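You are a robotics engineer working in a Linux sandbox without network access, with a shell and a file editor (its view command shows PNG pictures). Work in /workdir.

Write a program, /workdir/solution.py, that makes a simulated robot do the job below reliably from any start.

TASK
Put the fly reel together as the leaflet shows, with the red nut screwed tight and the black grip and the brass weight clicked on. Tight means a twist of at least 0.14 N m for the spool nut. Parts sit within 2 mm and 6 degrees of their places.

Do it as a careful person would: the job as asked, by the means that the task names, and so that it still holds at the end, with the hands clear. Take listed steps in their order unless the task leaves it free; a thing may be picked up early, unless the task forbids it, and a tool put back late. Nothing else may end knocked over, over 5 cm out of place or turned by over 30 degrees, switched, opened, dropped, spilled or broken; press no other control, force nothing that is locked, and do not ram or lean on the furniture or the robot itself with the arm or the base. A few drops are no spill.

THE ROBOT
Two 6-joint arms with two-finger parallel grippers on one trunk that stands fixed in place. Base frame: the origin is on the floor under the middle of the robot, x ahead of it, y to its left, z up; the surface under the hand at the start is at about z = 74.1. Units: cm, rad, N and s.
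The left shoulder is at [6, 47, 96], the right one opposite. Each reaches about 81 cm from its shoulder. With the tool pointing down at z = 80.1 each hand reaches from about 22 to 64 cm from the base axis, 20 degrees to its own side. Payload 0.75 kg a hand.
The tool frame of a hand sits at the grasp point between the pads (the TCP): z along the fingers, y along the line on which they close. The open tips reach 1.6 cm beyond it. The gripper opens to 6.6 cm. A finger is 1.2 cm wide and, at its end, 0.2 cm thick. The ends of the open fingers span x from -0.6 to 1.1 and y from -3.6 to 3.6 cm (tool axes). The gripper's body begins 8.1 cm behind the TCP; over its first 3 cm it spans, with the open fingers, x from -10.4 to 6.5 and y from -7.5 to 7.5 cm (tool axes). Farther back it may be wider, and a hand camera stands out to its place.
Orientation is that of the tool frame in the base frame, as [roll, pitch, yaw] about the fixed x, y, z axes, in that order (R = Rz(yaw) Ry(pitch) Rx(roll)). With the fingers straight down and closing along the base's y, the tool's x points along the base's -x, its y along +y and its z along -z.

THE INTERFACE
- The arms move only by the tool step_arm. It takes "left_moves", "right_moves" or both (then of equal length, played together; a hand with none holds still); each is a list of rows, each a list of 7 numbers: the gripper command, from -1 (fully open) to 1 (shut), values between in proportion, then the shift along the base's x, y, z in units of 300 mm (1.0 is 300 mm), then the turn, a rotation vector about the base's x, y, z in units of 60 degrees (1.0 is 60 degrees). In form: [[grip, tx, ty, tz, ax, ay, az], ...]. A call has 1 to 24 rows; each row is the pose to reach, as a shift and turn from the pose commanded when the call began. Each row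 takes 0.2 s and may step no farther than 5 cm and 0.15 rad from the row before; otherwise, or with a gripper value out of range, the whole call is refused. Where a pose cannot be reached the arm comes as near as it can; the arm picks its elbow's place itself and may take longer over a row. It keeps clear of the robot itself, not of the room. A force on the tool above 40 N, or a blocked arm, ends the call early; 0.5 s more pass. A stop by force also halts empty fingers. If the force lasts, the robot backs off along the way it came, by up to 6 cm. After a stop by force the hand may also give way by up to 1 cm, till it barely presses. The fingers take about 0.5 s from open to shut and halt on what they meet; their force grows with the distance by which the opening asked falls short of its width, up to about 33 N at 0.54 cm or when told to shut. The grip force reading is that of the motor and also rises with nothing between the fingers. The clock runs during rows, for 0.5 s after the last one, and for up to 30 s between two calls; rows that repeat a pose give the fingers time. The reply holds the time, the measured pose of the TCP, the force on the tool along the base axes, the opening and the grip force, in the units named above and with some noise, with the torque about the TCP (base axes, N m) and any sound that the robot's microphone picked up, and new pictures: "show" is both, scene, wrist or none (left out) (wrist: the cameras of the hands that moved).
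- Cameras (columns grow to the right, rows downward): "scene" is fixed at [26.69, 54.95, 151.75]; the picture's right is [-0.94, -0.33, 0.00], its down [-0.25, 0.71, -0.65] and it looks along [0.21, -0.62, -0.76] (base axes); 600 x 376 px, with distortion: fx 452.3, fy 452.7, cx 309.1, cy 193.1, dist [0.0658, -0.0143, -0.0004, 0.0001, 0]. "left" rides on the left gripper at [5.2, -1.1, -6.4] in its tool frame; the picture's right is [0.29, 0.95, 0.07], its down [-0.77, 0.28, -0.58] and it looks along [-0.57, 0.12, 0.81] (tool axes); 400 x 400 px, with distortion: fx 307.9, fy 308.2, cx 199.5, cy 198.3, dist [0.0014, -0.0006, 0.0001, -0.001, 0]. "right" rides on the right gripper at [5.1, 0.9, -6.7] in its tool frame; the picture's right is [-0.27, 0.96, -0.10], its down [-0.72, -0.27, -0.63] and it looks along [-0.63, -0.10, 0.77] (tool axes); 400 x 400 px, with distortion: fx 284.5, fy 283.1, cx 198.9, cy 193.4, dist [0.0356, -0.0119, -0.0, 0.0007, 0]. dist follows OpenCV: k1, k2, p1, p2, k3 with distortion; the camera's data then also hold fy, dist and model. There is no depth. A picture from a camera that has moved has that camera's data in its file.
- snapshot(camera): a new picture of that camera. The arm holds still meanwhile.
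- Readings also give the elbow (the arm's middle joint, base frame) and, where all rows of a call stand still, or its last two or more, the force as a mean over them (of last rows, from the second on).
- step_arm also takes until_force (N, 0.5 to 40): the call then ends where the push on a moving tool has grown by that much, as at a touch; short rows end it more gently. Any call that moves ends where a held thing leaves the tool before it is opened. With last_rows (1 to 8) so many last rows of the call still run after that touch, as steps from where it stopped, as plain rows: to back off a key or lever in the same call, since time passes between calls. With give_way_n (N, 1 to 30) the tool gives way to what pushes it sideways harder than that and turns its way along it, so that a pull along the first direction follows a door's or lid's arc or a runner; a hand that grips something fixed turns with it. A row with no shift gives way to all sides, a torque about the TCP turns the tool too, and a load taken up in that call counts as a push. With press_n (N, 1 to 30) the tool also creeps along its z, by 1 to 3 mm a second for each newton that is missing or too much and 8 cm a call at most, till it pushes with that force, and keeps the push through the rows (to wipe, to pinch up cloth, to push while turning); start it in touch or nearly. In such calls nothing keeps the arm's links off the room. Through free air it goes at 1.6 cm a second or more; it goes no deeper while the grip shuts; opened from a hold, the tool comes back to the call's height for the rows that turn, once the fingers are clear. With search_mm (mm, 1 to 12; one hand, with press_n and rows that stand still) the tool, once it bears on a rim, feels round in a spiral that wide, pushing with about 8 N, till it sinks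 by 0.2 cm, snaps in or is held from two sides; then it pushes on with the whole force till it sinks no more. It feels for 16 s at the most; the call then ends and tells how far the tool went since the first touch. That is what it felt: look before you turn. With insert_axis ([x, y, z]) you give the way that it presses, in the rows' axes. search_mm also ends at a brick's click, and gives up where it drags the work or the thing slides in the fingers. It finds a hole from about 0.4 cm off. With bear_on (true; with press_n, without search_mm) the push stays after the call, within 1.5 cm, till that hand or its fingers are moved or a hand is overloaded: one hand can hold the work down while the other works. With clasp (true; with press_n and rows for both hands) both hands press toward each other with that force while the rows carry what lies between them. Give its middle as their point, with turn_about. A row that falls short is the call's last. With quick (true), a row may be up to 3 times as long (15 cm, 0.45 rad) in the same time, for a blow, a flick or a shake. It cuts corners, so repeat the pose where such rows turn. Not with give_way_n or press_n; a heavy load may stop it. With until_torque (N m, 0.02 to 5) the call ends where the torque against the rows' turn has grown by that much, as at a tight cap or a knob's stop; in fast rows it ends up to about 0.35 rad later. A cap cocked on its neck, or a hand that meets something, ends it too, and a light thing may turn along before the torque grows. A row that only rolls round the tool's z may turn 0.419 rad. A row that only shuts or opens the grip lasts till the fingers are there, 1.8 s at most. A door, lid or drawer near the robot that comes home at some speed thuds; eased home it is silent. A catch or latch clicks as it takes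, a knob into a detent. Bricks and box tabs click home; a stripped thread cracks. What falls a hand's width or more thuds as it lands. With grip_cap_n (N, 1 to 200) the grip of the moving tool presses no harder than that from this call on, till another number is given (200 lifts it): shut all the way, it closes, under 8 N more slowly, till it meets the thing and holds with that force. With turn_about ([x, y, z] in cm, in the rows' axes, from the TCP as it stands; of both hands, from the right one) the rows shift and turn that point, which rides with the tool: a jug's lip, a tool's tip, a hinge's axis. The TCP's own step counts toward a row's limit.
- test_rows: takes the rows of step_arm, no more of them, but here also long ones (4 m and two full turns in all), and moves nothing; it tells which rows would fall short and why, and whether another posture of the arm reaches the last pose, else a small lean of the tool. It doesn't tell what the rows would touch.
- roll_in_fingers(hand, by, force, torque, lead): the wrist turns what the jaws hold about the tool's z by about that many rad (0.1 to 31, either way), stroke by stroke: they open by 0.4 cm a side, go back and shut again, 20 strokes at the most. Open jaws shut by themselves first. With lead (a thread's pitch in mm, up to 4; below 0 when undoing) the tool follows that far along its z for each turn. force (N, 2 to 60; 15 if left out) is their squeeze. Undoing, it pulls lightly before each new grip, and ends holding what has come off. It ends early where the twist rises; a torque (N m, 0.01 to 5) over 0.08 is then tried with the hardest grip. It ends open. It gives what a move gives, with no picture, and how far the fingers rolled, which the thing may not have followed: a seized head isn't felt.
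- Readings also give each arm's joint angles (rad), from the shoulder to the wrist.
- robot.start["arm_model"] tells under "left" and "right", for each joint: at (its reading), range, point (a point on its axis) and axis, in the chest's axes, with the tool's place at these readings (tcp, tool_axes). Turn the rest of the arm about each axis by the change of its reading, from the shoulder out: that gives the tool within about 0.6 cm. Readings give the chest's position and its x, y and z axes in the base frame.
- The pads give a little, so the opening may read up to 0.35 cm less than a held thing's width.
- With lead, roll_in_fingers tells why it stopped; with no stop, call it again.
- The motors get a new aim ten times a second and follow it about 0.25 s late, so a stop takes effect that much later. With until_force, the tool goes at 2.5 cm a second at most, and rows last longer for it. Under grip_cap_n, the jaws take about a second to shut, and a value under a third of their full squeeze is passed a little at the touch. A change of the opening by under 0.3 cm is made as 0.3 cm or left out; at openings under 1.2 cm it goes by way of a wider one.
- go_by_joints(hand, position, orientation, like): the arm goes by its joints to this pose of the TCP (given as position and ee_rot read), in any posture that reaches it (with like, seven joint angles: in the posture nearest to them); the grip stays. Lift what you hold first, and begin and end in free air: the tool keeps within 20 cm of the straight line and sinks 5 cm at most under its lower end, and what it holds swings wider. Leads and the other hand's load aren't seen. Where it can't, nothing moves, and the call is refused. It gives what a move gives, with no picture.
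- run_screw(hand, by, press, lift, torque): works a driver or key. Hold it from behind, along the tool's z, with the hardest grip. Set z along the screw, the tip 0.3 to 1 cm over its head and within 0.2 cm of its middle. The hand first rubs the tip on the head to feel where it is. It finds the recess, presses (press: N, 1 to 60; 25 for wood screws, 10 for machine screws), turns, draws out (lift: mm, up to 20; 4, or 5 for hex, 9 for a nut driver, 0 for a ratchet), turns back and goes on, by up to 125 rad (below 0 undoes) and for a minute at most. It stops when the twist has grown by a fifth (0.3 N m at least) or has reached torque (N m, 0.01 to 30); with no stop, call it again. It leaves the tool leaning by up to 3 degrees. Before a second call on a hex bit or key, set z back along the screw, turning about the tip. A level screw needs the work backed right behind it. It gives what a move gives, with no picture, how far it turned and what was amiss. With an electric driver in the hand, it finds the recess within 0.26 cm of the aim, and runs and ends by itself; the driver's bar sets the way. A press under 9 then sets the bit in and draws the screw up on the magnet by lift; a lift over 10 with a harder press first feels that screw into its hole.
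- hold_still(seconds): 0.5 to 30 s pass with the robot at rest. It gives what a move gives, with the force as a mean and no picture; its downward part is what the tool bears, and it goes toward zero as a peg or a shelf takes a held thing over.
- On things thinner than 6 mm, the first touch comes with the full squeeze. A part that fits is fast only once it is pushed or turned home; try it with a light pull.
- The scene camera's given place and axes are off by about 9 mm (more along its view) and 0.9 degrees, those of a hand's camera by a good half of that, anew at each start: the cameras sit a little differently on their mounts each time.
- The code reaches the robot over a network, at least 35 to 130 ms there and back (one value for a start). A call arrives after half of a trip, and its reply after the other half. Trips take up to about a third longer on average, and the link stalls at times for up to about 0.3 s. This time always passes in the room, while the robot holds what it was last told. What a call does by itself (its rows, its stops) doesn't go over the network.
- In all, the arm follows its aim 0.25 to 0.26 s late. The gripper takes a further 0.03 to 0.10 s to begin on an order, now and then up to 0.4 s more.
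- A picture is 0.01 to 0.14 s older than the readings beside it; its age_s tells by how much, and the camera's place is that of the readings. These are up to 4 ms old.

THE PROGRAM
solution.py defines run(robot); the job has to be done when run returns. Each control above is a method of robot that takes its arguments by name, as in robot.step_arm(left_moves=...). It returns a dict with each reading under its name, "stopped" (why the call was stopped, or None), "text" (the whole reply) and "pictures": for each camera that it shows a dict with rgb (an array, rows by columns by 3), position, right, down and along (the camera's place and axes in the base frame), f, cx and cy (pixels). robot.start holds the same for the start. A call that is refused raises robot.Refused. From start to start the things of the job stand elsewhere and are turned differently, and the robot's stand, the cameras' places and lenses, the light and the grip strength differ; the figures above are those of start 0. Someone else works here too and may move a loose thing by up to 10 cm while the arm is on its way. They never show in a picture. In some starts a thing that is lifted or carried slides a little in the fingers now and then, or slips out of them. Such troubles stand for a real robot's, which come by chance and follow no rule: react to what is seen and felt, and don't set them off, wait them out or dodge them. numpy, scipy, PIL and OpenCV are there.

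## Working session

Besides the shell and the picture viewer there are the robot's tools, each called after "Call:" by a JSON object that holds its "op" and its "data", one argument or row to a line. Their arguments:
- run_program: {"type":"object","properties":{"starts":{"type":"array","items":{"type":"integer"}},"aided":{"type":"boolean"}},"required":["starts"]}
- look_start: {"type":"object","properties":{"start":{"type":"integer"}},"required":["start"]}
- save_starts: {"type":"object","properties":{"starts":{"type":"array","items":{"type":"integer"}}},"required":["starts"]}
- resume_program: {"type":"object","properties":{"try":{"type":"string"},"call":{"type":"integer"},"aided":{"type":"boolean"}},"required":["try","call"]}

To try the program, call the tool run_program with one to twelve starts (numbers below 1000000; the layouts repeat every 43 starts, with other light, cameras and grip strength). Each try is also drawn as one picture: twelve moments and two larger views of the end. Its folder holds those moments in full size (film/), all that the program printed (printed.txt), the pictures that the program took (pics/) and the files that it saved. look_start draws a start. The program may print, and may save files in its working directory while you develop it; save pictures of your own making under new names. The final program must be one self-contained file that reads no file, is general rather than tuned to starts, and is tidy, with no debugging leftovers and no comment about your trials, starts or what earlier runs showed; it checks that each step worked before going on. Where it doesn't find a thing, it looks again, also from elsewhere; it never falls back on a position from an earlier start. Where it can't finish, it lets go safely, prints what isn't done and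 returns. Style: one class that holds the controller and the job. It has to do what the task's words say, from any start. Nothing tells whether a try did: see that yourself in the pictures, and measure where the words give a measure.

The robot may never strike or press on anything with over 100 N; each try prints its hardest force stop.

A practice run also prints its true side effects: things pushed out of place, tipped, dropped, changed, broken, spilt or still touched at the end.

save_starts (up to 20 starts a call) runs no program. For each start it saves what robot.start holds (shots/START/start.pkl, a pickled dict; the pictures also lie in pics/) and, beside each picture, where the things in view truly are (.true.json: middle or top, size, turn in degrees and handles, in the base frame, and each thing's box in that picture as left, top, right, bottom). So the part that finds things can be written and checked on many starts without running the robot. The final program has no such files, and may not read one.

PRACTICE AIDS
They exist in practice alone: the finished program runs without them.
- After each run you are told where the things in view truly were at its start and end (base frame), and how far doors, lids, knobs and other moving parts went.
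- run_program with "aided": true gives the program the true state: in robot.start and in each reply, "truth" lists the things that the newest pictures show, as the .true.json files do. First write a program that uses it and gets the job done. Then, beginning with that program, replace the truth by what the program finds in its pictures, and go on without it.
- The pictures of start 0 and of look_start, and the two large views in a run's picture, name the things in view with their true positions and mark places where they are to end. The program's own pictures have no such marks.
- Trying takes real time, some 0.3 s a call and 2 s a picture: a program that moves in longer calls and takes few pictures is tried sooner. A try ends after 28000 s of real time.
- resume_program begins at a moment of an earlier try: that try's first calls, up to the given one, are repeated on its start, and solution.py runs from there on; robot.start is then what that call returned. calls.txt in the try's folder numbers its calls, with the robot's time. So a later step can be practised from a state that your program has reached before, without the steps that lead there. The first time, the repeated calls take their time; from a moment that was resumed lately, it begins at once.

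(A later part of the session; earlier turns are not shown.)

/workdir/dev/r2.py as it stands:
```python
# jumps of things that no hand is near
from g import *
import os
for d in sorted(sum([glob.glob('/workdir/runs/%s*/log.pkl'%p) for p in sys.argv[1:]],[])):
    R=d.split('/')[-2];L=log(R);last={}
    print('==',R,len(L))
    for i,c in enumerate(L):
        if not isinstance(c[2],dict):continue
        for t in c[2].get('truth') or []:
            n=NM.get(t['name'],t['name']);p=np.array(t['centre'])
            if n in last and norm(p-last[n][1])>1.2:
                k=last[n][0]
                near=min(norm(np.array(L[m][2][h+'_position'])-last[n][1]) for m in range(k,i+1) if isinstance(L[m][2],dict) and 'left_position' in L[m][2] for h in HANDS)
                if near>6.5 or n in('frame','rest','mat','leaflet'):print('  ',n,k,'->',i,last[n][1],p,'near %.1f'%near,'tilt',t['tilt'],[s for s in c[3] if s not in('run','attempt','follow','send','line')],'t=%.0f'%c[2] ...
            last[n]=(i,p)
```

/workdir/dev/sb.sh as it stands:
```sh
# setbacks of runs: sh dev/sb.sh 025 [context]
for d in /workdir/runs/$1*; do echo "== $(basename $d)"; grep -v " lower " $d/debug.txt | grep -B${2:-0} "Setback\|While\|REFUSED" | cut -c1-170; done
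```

Call:
{"op": "run_program", "data": {
  "starts": [17,32,38,4,6,8,9,11,12,13,15,16],
  "aided": true
}}

```text
start 17: the program ran to its end; ended at 1124 s after 579 calls; force stops 0; side effects: none; picture: runs/028_start17/film.png
truly, at the start (base frame, cm): reel frame middle [36.4, 2.8, 76.7], turned -79.0 degrees; cork washer middle [38.9, 23.0, 75.4], turned 87.0 degrees; click gear middle [33.1, 20.0, 75.5], turned 115.0 degrees; ball bearing middle [45.1, 6.3, 74.3], turned 140.0 degrees; line spool middle [43.4, -11.2, 75.8], turned -79.0 degrees; spool nut middle [48.0, 2.2, 74.4], turned 113.0 degrees; crank grip middle [20.8, 1.0, 74.3], turned -110.0 degrees; counterweight middle [48.2, -16.2, 74.3], turned -99.0 degrees; washer rest middle [33.1, 20.0, 74.5], turned -65.0 degrees; rubber work mat middle [35.2, 2.6, 73.6], turned -79.0 degrees; fly reel leaflet middle [65.2, -2.4, 86.7], turned -84.0 degrees
truly, at the end (base frame, cm): reel frame middle [32.3, -3.1, 76.7], turned -97.0 degrees; cork washer middle [31.5, -3.0, 74.3], turned 71.0 degrees; click gear middle [31.6, -3.0, 74.8], turned 99.0 degrees; ball bearing middle [31.5, -3.0, 75.6], turned 104.0 degrees; line spool middle [31.6, -3.0, 77.2], turned -97.0 degrees; spool nut middle [31.5, -3.0, 79.5], turned 137.0 degrees; crank grip middle [31.2, -6.6, 78.9], turned -35.0 degrees; counterweight middle [32.0, 0.6, 78.1], turned -81.0 degrees
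The reel is put together.
cpu 124 calls 579

start 32: the program ran to its end; ended at 1201 s after 591 calls; force stops 0; side effects: none; picture: runs/028_start32/film.png
truly, at the start (base frame, cm): reel frame middle [42.8, -10.7, 78.1], turned -83.0 degrees; cork washer middle [32.8, 8.9, 76.8], turned 79.0 degrees; click gear middle [39.3, 9.5, 76.9], turned -82.0 degrees; ball bearing middle [45.6, 4.0, 75.7], turned 152.0 degrees; line spool middle [38.4, -42.0, 77.1], turned 114.0 degrees; spool nut middle [33.0, -24.5, 75.8], turned 88.0 degrees; crank grip middle [50.4, 4.3, 76.0], turned -91.0 degrees; counterweight middle [54.2, -3.1, 75.6], turned -26.0 degrees; washer rest middle [39.1, 9.5, 75.9], turned 96.0 degrees; rubber work mat middle [41.6, -10.9, 75.0], turned -83.0 degrees; fly reel leaflet middle [72.8, -12.8, 88.1], turned -72.0 degrees
truly, at the end (base frame, cm): reel frame middle [43.2, -11.3, 78.1], turned -88.0 degrees; line spool middle [42.5, -11.3, 78.6], turned -88.0 degrees; spool nut middle [42.5, -11.3, 80.9], turned -92.0 degrees; crank grip middle [42.6, -14.9, 80.3], turned 165.0 degrees; counterweight middle [42.4, -7.7, 79.5], turned -100.0 degrees; rubber work mat middle [41.6, -10.9, 75.0], turned -83.0 degrees; washer rest middle [39.1, 9.5, 75.9], turned 96.0 degrees
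The reel is put together.
cpu 145 calls 591

start 38: the program ran to its end; ended at 1257 s after 604 calls; force stops 0; side effects: none; picture: runs/028_start38/film.png
truly, at the start (base frame, cm): reel frame middle [53.6, 1.5, 78.2], turned -81.0 degrees; cork washer middle [42.6, 18.3, 76.9], turned -95.0 degrees; click gear middle [49.5, 19.0, 77.0], turned 91.0 degrees; ball bearing middle [41.7, 26.7, 75.8], turned -164.0 degrees; line spool middle [57.4, -23.1, 77.3], turned -87.0 degrees; spool nut middle [65.4, -12.3, 75.9], turned 6.0 degrees; crank grip middle [38.9, 14.7, 76.1], turned 14.0 degrees; counterweight middle [51.6, -36.1, 75.5], turned 66.0 degrees; rubber work mat middle [52.3, 1.3, 75.1], turned -81.0 degrees; washer rest middle [49.5, 19.0, 76.0], turned 95.0 degrees
truly, at the end (base frame, cm): reel frame middle [47.4, -14.6, 78.2], turned -87.0 degrees; line spool middle [46.6, -14.7, 78.7], turned -87.0 degrees; spool nut middle [46.7, -14.7, 81.0], turned -22.0 degrees; crank grip middle [46.8, -18.3, 80.4], turned 154.0 degrees; counterweight middle [46.4, -11.1, 79.6], turned 92.0 degrees; washer rest middle [49.5, 19.0, 76.0], turned 95.0 degrees
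The reel is put together.
cpu 126 calls 604

start 4: the program ran to its end; ended at 1173 s after 581 calls; force stops 0; side effects: none; picture: runs/028_start4/film.png
truly, at the start (base frame, cm): reel frame middle [45.2, -10.6, 77.5], turned -94.0 degrees; cork washer middle [37.0, 10.7, 76.3], turned -90.0 degrees; click gear middle [43.2, 8.7, 76.3], turned 75.0 degrees; ball bearing middle [46.1, 14.8, 75.2], turned 66.0 degrees; line spool middle [43.8, -30.6, 76.7], turned -124.0 degrees; spool nut middle [48.4, -22.3, 75.3], turned -151.0 degrees; crank grip middle [35.9, -9.8, 75.4], turned -102.0 degrees; counterweight middle [27.5, -18.4, 74.9], turned 45.0 degrees; washer rest middle [43.2, 8.7, 75.3], turned 72.0 degrees; rubber work mat middle [44.0, -10.5, 74.4], turned -94.0 degrees; fly reel leaflet middle [73.6, -5.5, 87.5], turned -92.0 degrees
truly, at the end (base frame, cm): reel frame middle [46.1, -13.6, 77.5], turned -96.0 degrees; line spool middle [45.3, -13.6, 78.0], turned -95.0 degrees; spool nut middle [45.3, -13.5, 80.3], turned 126.0 degrees; crank grip middle [44.9, -17.1, 79.8], turned -140.0 degrees; counterweight middle [45.6, -9.9, 78.9], turned -19.0 degrees; rubber work mat middle [44.0, -10.5, 74.4], turned -94.0 degrees; washer rest middle [43.6, 8.8, 75.3], turned 80.0 degrees
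The reel is put together.
cpu 114 calls 581

start 6: the program ran to its end; ended at 1050 s after 522 calls; force stops 0; side effects: none; picture: runs/028_start6/film.png
truly, at the start (base frame, cm): reel frame middle [47.4, 3.0, 77.6], turned -89.0 degrees; cork washer middle [40.0, 23.4, 76.3], turned -130.0 degrees; click gear middle [46.1, 20.6, 76.4], turned -109.0 degrees; ball bearing middle [36.3, 7.4, 75.2], turned -31.0 degrees; line spool middle [50.5, -18.9, 76.7], turned 171.0 degrees; spool nut middle [40.1, -28.8, 75.0], turned -6.0 degrees; crank grip middle [28.4, -12.7, 75.2], turned 8.0 degrees; counterweight middle [49.0, -4.7, 75.2], turned 165.0 degrees; washer rest middle [46.1, 20.6, 75.4], turned 66.0 degrees; rubber work mat middle [46.1, 2.9, 74.5], turned -89.0 degrees; fly reel leaflet middle [77.3, -2.3, 87.6], turned -104.0 degrees
truly, at the end (base frame, cm): reel frame middle [39.4, -6.4, 77.6], turned -95.0 degrees; cork washer middle [38.7, -6.4, 75.2], turned -1.0 degrees; click gear middle [38.6, -6.3, 75.7], turned -125.0 degrees; ball bearing middle [38.6, -6.3, 76.5], turned -67.0 degrees; crank grip middle [38.3, -9.9, 79.8], turned -50.0 degrees; washer rest middle [46.1, 20.6, 75.4], turned 66.0 degrees
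The reel is put together.
cpu 105 calls 522

start 8: the program ran to its end; ended at 1078 s after 557 calls; force stops 0; side effects: none; picture: runs/028_start8/film.png
truly, at the start (base frame, cm): reel frame middle [43.7, -9.5, 77.2], turned -101.0 degrees; cork washer middle [41.8, 14.3, 76.0], turned -111.0 degrees; click gear middle [47.3, 10.8, 76.0], turned -116.0 degrees; ball bearing middle [39.4, 5.7, 74.9], turned -91.0 degrees; line spool middle [45.9, -31.3, 76.4], turned 28.0 degrees; spool nut middle [44.8, -23.4, 75.0], turned -57.0 degrees; crank grip middle [40.4, -25.1, 75.1], turned -168.0 degrees; counterweight middle [27.4, -29.4, 74.9], turned 54.0 degrees; rubber work mat middle [42.4, -9.3, 74.1], turned -101.0 degrees; washer rest middle [47.3, 10.8, 75.0], turned 60.0 degrees; fly reel leaflet middle [73.4, -14.1, 87.2], turned -95.0 degrees
truly, at the end (base frame, cm): reel frame middle [37.2, -5.0, 77.2], turned -107.0 degrees; cork washer middle [36.5, -4.8, 74.9], turned -147.0 degrees; click gear middle [36.5, -4.8, 75.3], turned -122.0 degrees; ball bearing middle [36.5, -4.8, 76.1], turned -99.0 degrees; line spool middle [36.5, -4.7, 77.7], turned -107.0 degrees; spool nut middle [36.5, -4.8, 80.0], turned 81.0 degrees; crank grip middle [35.4, -8.2, 79.4], turned -11.0 degrees; counterweight middle [37.5, -1.3, 78.7], turned 159.0 degrees; washer rest middle [47.3, 10.8, 75.0], turned 60.0 degrees; rubber work mat middle [42.4, -9.3, 74.1], turned -101.0 degrees
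The reel is put together.
cpu 108 calls 557

start 9: the program ran to its end; ended at 1086 s after 547 calls; force stops 0; side effects: none; picture: runs/028_start9/film.png
truly, at the start (base frame, cm): reel frame middle [41.6, 4.0, 77.4], turned -87.0 degrees; cork washer middle [34.7, 22.7, 76.2], turned -84.0 degrees; click gear middle [41.6, 21.6, 76.3], turned -113.0 degrees; ball bearing middle [28.8, 19.8, 75.1], turned 178.0 degrees; line spool middle [46.3, -14.0, 76.6], turned -112.0 degrees; spool nut middle [27.0, 14.4, 75.2], turned -131.0 degrees; crank grip middle [29.3, -19.1, 75.4], turned 43.0 degrees; counterweight middle [57.4, -2.9, 74.8], turned -4.0 degrees; rubber work mat middle [40.3, 3.9, 74.4], turned -87.0 degrees; washer rest middle [41.4, 21.2, 75.3], turned 77.0 degrees
truly, at the end (base frame, cm): reel frame middle [33.9, 3.0, 77.4], turned -89.0 degrees; line spool middle [33.1, 3.0, 78.0], turned -88.0 degrees; spool nut middle [33.1, 3.0, 80.3], turned -102.0 degrees; crank grip middle [33.2, -0.6, 79.7], turned -139.0 degrees; counterweight middle [33.0, 6.6, 78.9], turned 48.0 degrees; washer rest middle [41.4, 21.2, 75.3], turned 77.0 degrees
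The reel is put together.
cpu 122 calls 547

start 11: the program ran to its end; ended at 1092 s after 539 calls; force stops 0; side effects: none; picture: runs/028_start11/film.png
truly, at the start (base frame, cm): reel frame middle [37.4, 0.3, 76.5], turned -96.0 degrees; cork washer middle [32.6, 15.9, 75.3], turned -91.0 degrees; click gear middle [38.8, 17.9, 75.3], turned 107.0 degrees; ball bearing middle [27.6, -12.9, 74.2], turned -99.0 degrees; line spool middle [36.6, -28.5, 75.6], turned 25.0 degrees; spool nut middle [37.1, -14.5, 74.3], turned -19.0 degrees; crank grip middle [43.6, -14.1, 74.4], turned -173.0 degrees; counterweight middle [33.8, -40.1, 73.9], turned -126.0 degrees; rubber work mat middle [36.2, 0.4, 73.4], turned -96.0 degrees; washer rest middle [38.8, 17.9, 74.3], turned 108.0 degrees; fly reel leaflet middle [64.7, -16.8, 86.6], turned -94.0 degrees
truly, at the end (base frame, cm): reel frame middle [30.0, 2.8, 76.5], turned -99.0 degrees; line spool middle [29.2, 2.9, 77.1], turned -98.0 degrees; spool nut middle [29.2, 2.9, 79.3], turned -141.0 degrees; crank grip middle [28.6, -0.6, 78.8], turned -97.0 degrees; counterweight middle [29.7, 6.5, 77.9], turned 78.0 degrees; washer rest middle [38.8, 17.9, 74.3], turned 108.0 degrees; fly reel leaflet middle [64.7, -16.8, 86.6], turned -94.0 degrees
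The reel is put together.
cpu 113 calls 539

start 12: the program ran to its end; ended at 1104 s after 555 calls; force stops 0; side effects: none; picture: runs/028_start12/film.png
truly, at the start (base frame, cm): reel frame middle [44.9, -16.5, 77.5], turned -78.0 degrees; cork washer middle [33.1, 3.8, 76.3], turned -115.0 degrees; click gear middle [39.7, 4.2, 76.4], turned 81.0 degrees; ball bearing middle [44.5, 17.1, 74.9], turned 71.0 degrees; line spool middle [54.9, -33.5, 76.7], turned 88.0 degrees; spool nut middle [35.1, -16.9, 75.3], turned 147.0 degrees; crank grip middle [31.2, -13.5, 75.5], turned 1.0 degrees; counterweight middle [46.7, -42.0, 75.2], turned -178.0 degrees; washer rest middle [39.7, 4.2, 75.4], turned 92.0 degrees; rubber work mat middle [43.7, -16.8, 74.5], turned -78.0 degrees
truly, at the end (base frame, cm): reel frame middle [40.7, -7.1, 77.5], turned -81.0 degrees; cork washer middle [39.9, -7.3, 75.2], turned -110.0 degrees; click gear middle [39.9, -7.2, 75.6], turned 59.0 degrees; ball bearing middle [39.9, -7.3, 76.5], turned 70.0 degrees; line spool middle [39.9, -7.2, 78.1], turned -80.0 degrees; spool nut middle [39.9, -7.2, 80.5], turned 44.0 degrees; crank grip middle [40.5, -10.7, 79.8], turned -1.0 degrees; rubber work mat middle [43.7, -16.8, 74.5], turned -78.0 degrees; washer rest middle [39.7, 4.2, 75.4], turned 92.0 degrees
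The reel is put together.
cpu 158 calls 555

start 13: the program ran to its end; ended at 1141 s after 551 calls; force stops 0; side effects: none; picture: runs/028_start13/film.png
truly, at the start (base frame, cm): reel frame middle [40.8, -2.2, 77.3], turned -83.0 degrees; cork washer middle [45.0, 19.8, 76.1], turned -79.0 degrees; click gear middle [39.2, 16.0, 76.1], turned -73.0 degrees; ball bearing middle [28.0, 23.0, 75.0], turned 125.0 degrees; line spool middle [47.2, -22.7, 76.5], turned -144.0 degrees; spool nut middle [30.5, -26.9, 75.1], turned -97.0 degrees; crank grip middle [30.0, -3.9, 75.2], turned -40.0 degrees; counterweight middle [39.3, -18.9, 75.0], turned -129.0 degrees; rubber work mat middle [39.6, -2.3, 74.2], turned -83.0 degrees; washer rest middle [39.1, 16.3, 75.1], turned -60.0 degrees; fly reel leaflet middle [71.8, -3.7, 87.3], turned -101.0 degrees
truly, at the end (base frame, cm): line spool middle [40.2, -7.9, 77.9], turned -86.0 degrees; crank grip middle [40.4, -11.5, 79.6], turned -71.0 degrees; washer rest middle [39.1, 16.2, 75.1], turned -60.0 degrees
The reel is put together.
cpu 125 calls 551

start 15: the program ran to its end; ended at 1105 s after 559 calls; force stops 0; side effects: none; picture: runs/028_start15/film.png
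truly, at the start (base frame, cm): reel frame middle [44.5, -0.6, 77.9], turned -94.0 degrees; cork washer middle [52.9, 18.2, 76.7], turned -79.0 degrees; click gear middle [45.8, 18.9, 76.7], turned 87.0 degrees; ball bearing middle [36.6, -10.3, 75.6], turned 97.0 degrees; line spool middle [40.3, -26.6, 77.1], turned 77.0 degrees; spool nut middle [54.2, 0.4, 75.7], turned 29.0 degrees; crank grip middle [32.8, -15.8, 75.8], turned -172.0 degrees; counterweight middle [52.6, -22.2, 75.6], turned -173.0 degrees; rubber work mat middle [43.3, -0.5, 74.8], turned -94.0 degrees; washer rest middle [46.1, 18.9, 75.7], turned -96.0 degrees
truly, at the end (base frame, cm): reel frame middle [37.4, 6.0, 77.9], turned -98.0 degrees; line spool middle [36.7, 6.1, 78.4], turned -99.0 degrees; spool nut middle [36.7, 6.1, 80.7], turned -118.0 degrees; crank grip middle [36.1, 2.6, 80.2], turned -59.0 degrees; counterweight middle [37.2, 9.7, 79.3], turned -174.0 degrees; washer rest middle [46.1, 18.8, 75.7], turned -95.0 degrees
The reel is put together.
cpu 110 calls 559

start 16: the program did not end by itself; ended at 151 s after 47 calls; force stops 0; side effects: none; picture: runs/028_start16/film.png
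truly, at the start (base frame, cm): reel frame middle [46.0, 3.6, 78.0], turned -87.0 degrees; cork washer middle [35.3, 21.2, 76.8], turned -90.0 degrees; click gear middle [42.1, 20.5, 76.8], turned -94.0 degrees; ball bearing middle [32.7, -5.7, 75.7], turned -34.0 degrees; line spool middle [47.7, -24.7, 77.1], turned -116.0 degrees; spool nut middle [32.6, -9.3, 75.8], turned -128.0 degrees; crank grip middle [54.8, 0.8, 75.9], turned 166.0 degrees; counterweight middle [57.3, -11.8, 75.7], turned 45.0 degrees; washer rest middle [41.9, 20.6, 75.8], turned 83.0 degrees; rubber work mat middle [44.8, 3.5, 74.9], turned -87.0 degrees
truly, at the end (base frame, cm): reel frame middle [46.0, 3.6, 78.0], turned -87.0 degrees; cork washer middle [35.3, 21.2, 76.8], turned -90.0 degrees; click gear middle [42.1, 20.5, 76.8], turned -94.0 degrees; ball bearing middle [32.7, -5.7, 75.7], turned -34.0 degrees; line spool middle [47.7, -24.7, 77.1], turned -116.0 degrees; spool nut middle [32.6, -9.3, 75.8], turned -128.0 degrees; crank grip middle [54.8, 0.8, 75.9], turned 166.0 degrees; counterweight middle [57.3, -11.8, 75.7], turned 45.0 degrees; rubber work mat middle [44.8, 3.5, 74.9], turned -87.0 degrees; washer rest middle [41.9, 20.6, 75.8], turned 83.0 degrees; fly reel leaflet middle [74.3, 7.0, 88.0], turned -99.0 degrees
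```

```bash
cd /workdir && cat runs/028_start16/printed.txt | tail -20; tail -12 runs/028_start16/debug.txt | cut -c1-200; sh dev/sb.sh 028 1; cd dev; python r2.py 028 | grep -v "'place_frame', 'move'"
```

```text
32 frame right 0 0.70 1.00 0.42 [-0.02  0.05 -0.01]
34 frame right 0 0.87 1.00 0.50 [-0.   -0.01 -0.01]
37 frame left 0 0.76 0.96 0.45 [-0.08  0.07 -0.02]
39 frame left 0 0.79 0.96 0.57 [0.07 0.03 0.05]
40 frame left 0 0.67 0.95 0.72 [-0.01  0.07 -0.03]
42 frame left 0 0.80 0.96 0.63 [ 0.03 -0.06  0.  ]
43 frame left 0 0.78 0.96 1.62 [ 0.05  0.05 -0.03]
44 frame left 0 0.71 0.94 1.36 [-0.14 -0.05  0.04]
46 frame left 0 0.81 0.97 0.38 [ 0.   -0.01 -0.04]
47 frame left 0 0.79 0.91 0.12 [0.01 0.01 0.02]
47 leaflet 218 262
47 mat 0.38
== 028_start11
== 028_start12
   # 402 ["right hand out of reach, approached as far as the arm can: row 1 (row 1: the arm would meet the robot's body; short by 1.9 cm and 0.035 rad)"]
Setback: the right arm stopped (it fell short).
--
   # 415 ["right hand out of reach, approached as far as the arm can: row 6 (row 6: the arm would meet the robot's body; short by 0.5 cm and 0.07 rad)"]
Setback: the right arm stopped (it fell short).
--
   # 428 ["right hand out of reach, approached as far as the arm can: row 2 (row 2: the arm would meet the robot's body; short by 0.3 cm and 0.052 rad)"]
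Setback: the right arm stopped (it fell short).
--
   # 439 ["right hand out of reach, approached as far as the arm can: row 13 (row 13: the arm would meet the robot's body; short by 0.6 cm and 0.07 rad)"]
Setback: the right arm stopped (it fell short).
== 028_start13
464 track weight 0.02 [1.] [0.38 0.51 0.  ] | TRUE weight [-5.66  1.05 -0.1 ] tilt 0/0
Setback: the weight is not where it was.
== 028_start15
== 028_start16
== 028_start17
== 028_start32
451 track grip 0.08 [1.] [ 0.48  0.65 -0.  ] | TRUE grip [ 6.8   5.89 -0.04] tilt 87/85
Setback: the grip is not where it was.
== 028_start38
535 track weight 0.36 [1. 1.] [-0. -0.  0.] | TRUE weight [ 1.77  5.22 -0.27] tilt 1/0
Setback: the weight is not where it was.
== 028_start4
105 track frame 0.80 [0.57] [-0.01 -0.01 -0.46] | TRUE frame [ 0.01  0.01 -0.02] tilt 0/0 dyaw -0
Setback: the washer does not go onto its peg.
== 028_start6
== 028_start8
== 028_start9
== 028_start11 540
   frame 23 -> 24 [37.4  0.3 76.5] [30.1  3.  76.5] near 10.4 tilt 0 ['survey', 'look_from', 'travel'] t=53
== 028_start12 556
== 028_start13 552
   weight 463 -> 464 [ 39.3 -18.9  75. ] [ 45.4 -19.1  75. ] near 7.2 tilt 0 ['fit', 'put_on', 'fetch', 'pick', 'travel'] t=952
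== 028_start15 560
   frame 23 -> 24 [44.5 -0.6 77.9] [46.5  7.4 77.9] near 13.2 tilt 0 ['survey', 'look_from', 'travel'] t=52
== 028_start16 48
== 028_start17 580
   frame 25 -> 26 [36.4  2.8 76.7] [29.5 -2.3 76.7] near 12.2 tilt 0 ['survey', 'look_from', 'travel'] t=61
== 028_start32 592
   grip 450 -> 451 [50.3  4.3 76. ] [43.4 -1.2 76. ] near 7.2 tilt 85 ['fit', 'put_on', 'fetch', 'move', 'pick', 'travel'] t=884
== 028_start38 605
== 028_start4 582
== 028_start6 523
== 028_start8 558
== 028_start9 548
```

```bash
cd /workdir && ls -la runs/028_start16/; cat runs/028_start16/printed.txt; tail -3 runs/028_start16/calls.txt; free -m; df -h /workdir /tmp; du -sh runs; dmesg 2>/dev/null | tail -5
```

```text
total 19468
drwxr-xr-x  4 agent agent     4096 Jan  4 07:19 .
drwxr-xr-x 71 agent agent     4096 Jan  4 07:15 ..
-rw-r--r--  1 agent agent      899 Jan  1  1970 calls.txt
-rw-r--r--  1 agent agent        0 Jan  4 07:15 checks.pkl
-rw-r--r--  1 agent agent     1131 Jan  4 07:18 debug.txt
drwxr-xr-x  2 agent agent     4096 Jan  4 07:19 film
-rw-r--r--  1 agent agent  1392082 Jan  1  1970 film.png
-rw-r--r--  1 agent agent 18169625 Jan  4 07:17 log.pkl
drwxr-xr-x  2 agent agent     4096 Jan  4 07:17 pics
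-rw-r--r--  1 agent agent        0 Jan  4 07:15 printed.txt
-rw-r--r--  1 agent agent    90994 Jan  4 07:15 solution.py
-rw-r--r--  1 agent agent   251447 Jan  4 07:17 states.pkl
45 144.5 s step_arm
46 147.7 s step_arm
47 151.1 s step_arm
               total        used        free      shared  buff/cache   available
Mem:            3984         358        2555          13        1304        3626
Swap:              0           0           0
Filesystem      Size  Used Avail Use% Mounted on
/dev/vda        252G  7.0G   75G   9% /
/dev/vda        252G  7.0G   75G   9% /
5.4G	runs
```

```bash
cd /workdir && sed -n '/===== washer/,/===== gear/p' runs/028_start4/debug.txt | cut -c1-170 | head -75; sed -n '/===== nut/,/===== grip/p' runs/028_start12/debug.txt | grep -B12 -m1 Setback | cut -c1-170;  grep -v " lower " runs/028_start12/debug.txt | grep -B3 "Setback" | cut -c1-170
```

```text
47 ===== washer t 141.90 cpu 51.93
47 station 6.58 3.55
47 move frame 3.56 right [ 44.46 -10.24  79.71] [ 0.   -0.01 -1.  ] [ 44.94 -12.39  79.82] [-0.  0. -1.]
49 track frame 0.81 [0.82] [0.01 0.02 0.09] | TRUE frame [0.1  0.04 0.01] tilt 0/0 dyaw 0
50 track frame 0.82 [0.83 0.76] [-0.01 -0.01 -0.06] | TRUE frame [ 0.09  0.03 -0.05] tilt 0/0 dyaw 0
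51 track frame 0.81 [0.76 0.65] [-0.02 -0.01  0.  ] | TRUE frame [ 0.07  0.02 -0.04] tilt 0/0 dyaw 0
52 pick [ 0.   -0.03  0.08]
53 grasp frame 0.70 31.00
55 inspect frame 0.83 0.83 [-0.    0.01 -0.03] [0.09 0.22 0.  ] | TRUE frame [ 0.05 -0.08 -0.03] tilt 0/1 dyaw 0
57 lower 1.51 [-0.13 -0.17 -0.18] [-14.2 -11.7   1.7]
58 lower 1.29 [0.09 0.05 0.01] [ 9.7  8.  -1.3]
59 lower 1.08 [0.08 0.07 0.18] [2.6 3.1 3.7]
60 lower 0.86 [0.06 0.09 0.4 ] [-4.3 -3.7  5.2]
61 lower 0.65 [0.08 0.1  0.6 ] [ 1.4  2.1 11.2]
66 track frame 0.82 [1. 1.] [ 0.03 -0.05 -0.03] | TRUE frame [ 0.08 -0.07 -0.05] tilt 0/0 dyaw -0
68 locate washer 0.81 | TRUE washer [ 0.02 -0.02 -0.03] tilt 0/0
68 plan washer 5.85 right [36.75 10.53 77.51] [ 0.37  0.22 -0.9 ] [ 44.83 -12.62  76.9 ] [ 0.43  0.   -0.9 ]
69 track washer 0.76 [1.] [0.07 0.01 0.  ] | TRUE washer [ 0.09 -0.01 -0.03] tilt 0/0
70 track washer 0.76 [1. 1.] [0.01 0.01 0.  ] | TRUE washer [ 0.1  -0.01 -0.03] tilt 0/0
71 track washer 0.74 [1. 1.] [0.02 0.02 0.  ] | TRUE washer [ 0.12  0.01 -0.03] tilt 0/0
73 pick [-0.11 -0.14 -0.18]
74 grasp washer 4.31 31.30
76 inspect washer 0.16 0.48 [-0.32  0.05 -0.21] [ 0.59 -0.32 -0.27] | TRUE washer [-0.63 -0.    0.2 ] tilt 1/1
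76 track frame 0.82 [0.58] [-0.04  0.04 -0.  ] | TRUE frame [ 0.03 -0.02 -0.05] tilt 0/0 dyaw -0
77 inspect washer 0.50 0.50 [-0.01  0.04  0.01] [ 0.15 -0.18 -0.07] | TRUE washer [-0.68  0.05  0.22] tilt 0/2
77 track frame 0.81 [0.5] [0.03 0.01 0.02] | TRUE frame [ 0.06 -0.02 -0.03] tilt 0/0 dyaw -0
79 lower 5.09 [0.1  0.12 0.28] [1.7 4.7 7.7]
81 lower 5.10 [0.16 0.11 0.28] [3.3 2.7 5. ]
82 lower 4.80 [0.22 0.23 0.52] [ 3.9  5.4 11.5]
84 lower 5.05 [0.09 0.09 0.31] [-3.2 -4.9  4.2]
85 lower 4.75 [0.12 0.12 0.6 ] [-2.9 -2.8 10.5]
87 lower 5.05 [0.06 0.17 0.3 ] [-2.1 -2.1  6.5]
88 track frame 0.81 [0.5] [0.02 0.01 0.01] | TRUE frame [ 0.09 -0.   -0.02] tilt 0/0 dyaw -0
89 track frame 0.82 [0.51] [-0.01  0.   -0.45] | TRUE frame [ 0.06 -0.01 -0.04] tilt 0/0 dyaw -0
91 inspect washer 0.39 0.48 [ 0.04 -0.01  0.05] [-0.96 -0.15  0.45] | TRUE washer [-0.65  0.    0.15] tilt 1/6
91 track frame 0.81 [0.55] [ 0.01 -0.02 -0.02] | TRUE frame [ 0.09 -0.02 -0.04] tilt 0/0 dyaw -0
92 inspect washer 0.40 0.54 [-0.38  0.02 -0.25] [ 0.    0.66 -0.  ] | TRUE washer [-0.41  0.03  0.52] tilt 0/5
92 track frame 0.80 [0.59] [-0.03  0.02  0.03] | TRUE frame [ 0.06  0.   -0.01] tilt 0/0 dyaw -0
94 lower 5.36 [0.13 0.01 0.3 ] [2.1 2.4 8.3]
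96 lower 5.36 [0.11 0.07 0.29] [-5.5 -8.2  4.9]
97 lower 5.06 [0.16 0.1  0.59] [-7.3 -5.8  8.5]
99 lower 5.36 [0.04 0.03 0.29] [-8.7 -8.1  8.3]
101 lower 4.86 [-0.08 -0.11 -0.09] [-9.  -9.5  4.3]
102 lower 4.57 [0.05 0.03 0.19] [-6.3 -6.6  6.7]
103 lower 4.29 [0.09 0.08 0.47] [-1.1  0.  10.6]
104 track frame 0.80 [0.56] [ 0.38  0.01 -0.02] | TRUE frame [ 0.04  0.02 -0.03] tilt 0/0 dyaw -0
105 track frame 0.80 [0.57] [-0.01 -0.01 -0.46] | TRUE frame [ 0.01  0.01 -0.02] tilt 0/0 dyaw -0
Setback: the washer does not go onto its peg.
111 inspect washer 0.46 0.46 [-0.01  0.01  0.02] [-0.41  0.34  0.2 ] | TRUE washer [-0.42  0.04  0.51] tilt 1/6
113 lower 2.14 [0.13 0.16 0.19] [ 0.7 -1.7  6.7]
114 lower 1.93 [0.25 0.22 0.42] [-2.5 -5.4 12.4]
120 track frame 0.81 [1. 1.] [ 0.01  0.01 -0.03] | TRUE frame [ 0.05  0.03 -0.06] tilt 0/0 dyaw 1
120 station 3.47 3.47
122 locate washer 0.91 | TRUE washer [ 0.12 -0.07 -0.09] tilt 0/0
122 plan washer 2.66 right [ 35.49 -18.13  75.96] [ 0. -0. -1.] [ 45.57 -12.8   76.89] [ 0. -0. -1.]
123 track washer 0.94 [1.] [-0.02  0.01  0.  ] | TRUE washer [ 0.1  -0.05 -0.09] tilt 0/0
124 track washer 0.94 [1. 1.] [-0.01 -0.02  0.  ] | TRUE washer [ 0.1  -0.07 -0.09] tilt 0/0
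125 track washer 0.91 [1. 1.] [-0.01 -0.    0.  ] | TRUE washer [ 0.09 -0.08 -0.09] tilt 0/0
127 pick [0.07 0.05 0.24]
128 grasp washer 4.38 30.80
130 inspect washer 0.79 0.79 [ 0.03  0.02 -0.04] [ 0.04 -0.18  0.  ] | TRUE washer [ 0.15 -0.05 -0.08] tilt 0/0
130 track frame 0.81 [0.55] [ 0.03 -0.02  0.04] | TRUE frame [ 0.08  0.01 -0.01] tilt 0/0 dyaw 1
131 inspect washer 0.79 0.79 [ 0.01 -0.   -0.02] [-0.17 -0.03  0.  ] | TRUE washer [ 0.12 -0.03  0.  ] tilt 0/0
131 track frame 0.83 [0.52] [-0.01 -0.01 -0.02] | TRUE frame [ 0.07 -0.   -0.03] tilt 0/0 dyaw 1
133 lower 5.24 [0.08 0.1  0.09] [-2.4 -1.4  2.8]
134 lower 4.95 [0.04 0.05 0.  ] [3.7 2.6 3.9]
135 lower 4.66 [ 0.04  0.05 -0.04] [2.4 3.7 4.8]
136 lower 4.37 [-0.07 -0.04 -0.1 ] [6.1 5.9 2. ]
137 lower 4.08 [-0.05 -0.03 -0.07] [-12.7 -11.5   1.3]
138 lower 3.78 [0.06 0.06 0.04] [-3.6 -3.5  3.3]
139 lower 3.49 [ 0.    0.03 -0.15] [-9.6 -7.2  2.7]
140 lower 3.20 [0.07 0.08 0.1 ] [6.9 6.1 1.7]
141 lower 2.91 [0.04 0.05 0.1 ] [4.6 3.3 4.5]
142 lower 2.62 [-0.04 -0.02  0.01] [-4.4 -4.1  4. ]
143 lower 2.33 [-0.    0.03  0.  ] [-3.7 -2.1  3.1]
398 move grip 3.64 right [ 29.9  -13.83  76.63] [ 0.67  0.04 -0.74] [ 35.11 -16.03  77.16] [-0.62  0.31 -0.72]
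401 track grip 0.57 [0.84] [0.17 0.02 0.  ] | TRUE grip [0.16 0.07 0.04] tilt 86/85
   # 402 ["right hand out of reach, approached as far as the arm can: row 1 (row 1: the arm would meet the robot's body; short by 1.9 cm and 0.035 rad)"]
Setback: the right arm stopped (it fell short).
--
413 plan grip inf left [ 29.24 -13.87  75.34] [ 0.99  0.07 -0.08] [37.9  -9.66 82.12] [ 0.  0. -1.]
413 move grip 3.24 right [ 29.9  -13.83  76.68] [ 0.66  0.04 -0.75] [ 36.97 -19.71  77.15] [-0.62  0.31 -0.72]
   # 415 ["right hand out of reach, approached as far as the arm can: row 6 (row 6: the arm would meet the robot's body; short by 0.5 cm and 0.07 rad)"]
Setback: the right arm stopped (it fell short).
--
426 plan grip inf left [ 29.23 -13.86  75.33] [ 0.99  0.06 -0.08] [37.9  -9.62 82.21] [ 0.  0. -1.]
426 move grip 3.29 right [ 29.9  -13.81  76.67] [ 0.66  0.04 -0.75] [ 36.88 -23.83  77.14] [-0.62  0.31 -0.72]
   # 428 ["right hand out of reach, approached as far as the arm can: row 2 (row 2: the arm would meet the robot's body; short by 0.3 cm and 0.052 rad)"]
Setback: the right arm stopped (it fell short).
--
438 plan grip inf left [ 29.25 -13.86  75.25] [ 1.    0.06 -0.07] [37.85 -9.63 82.18] [ 0.  0. -1.]
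438 move grip 4.02 right [ 29.9  -13.82  76.59] [ 0.67  0.04 -0.74] [ 36.88 -23.83  77.14] [-0.62  0.31 -0.72]
   # 439 ["right hand out of reach, approached as far as the arm can: row 13 (row 13: the arm would meet the robot's body; short by 0.6 cm and 0.07 rad)"]
Setback: the right arm stopped (it fell short).
```

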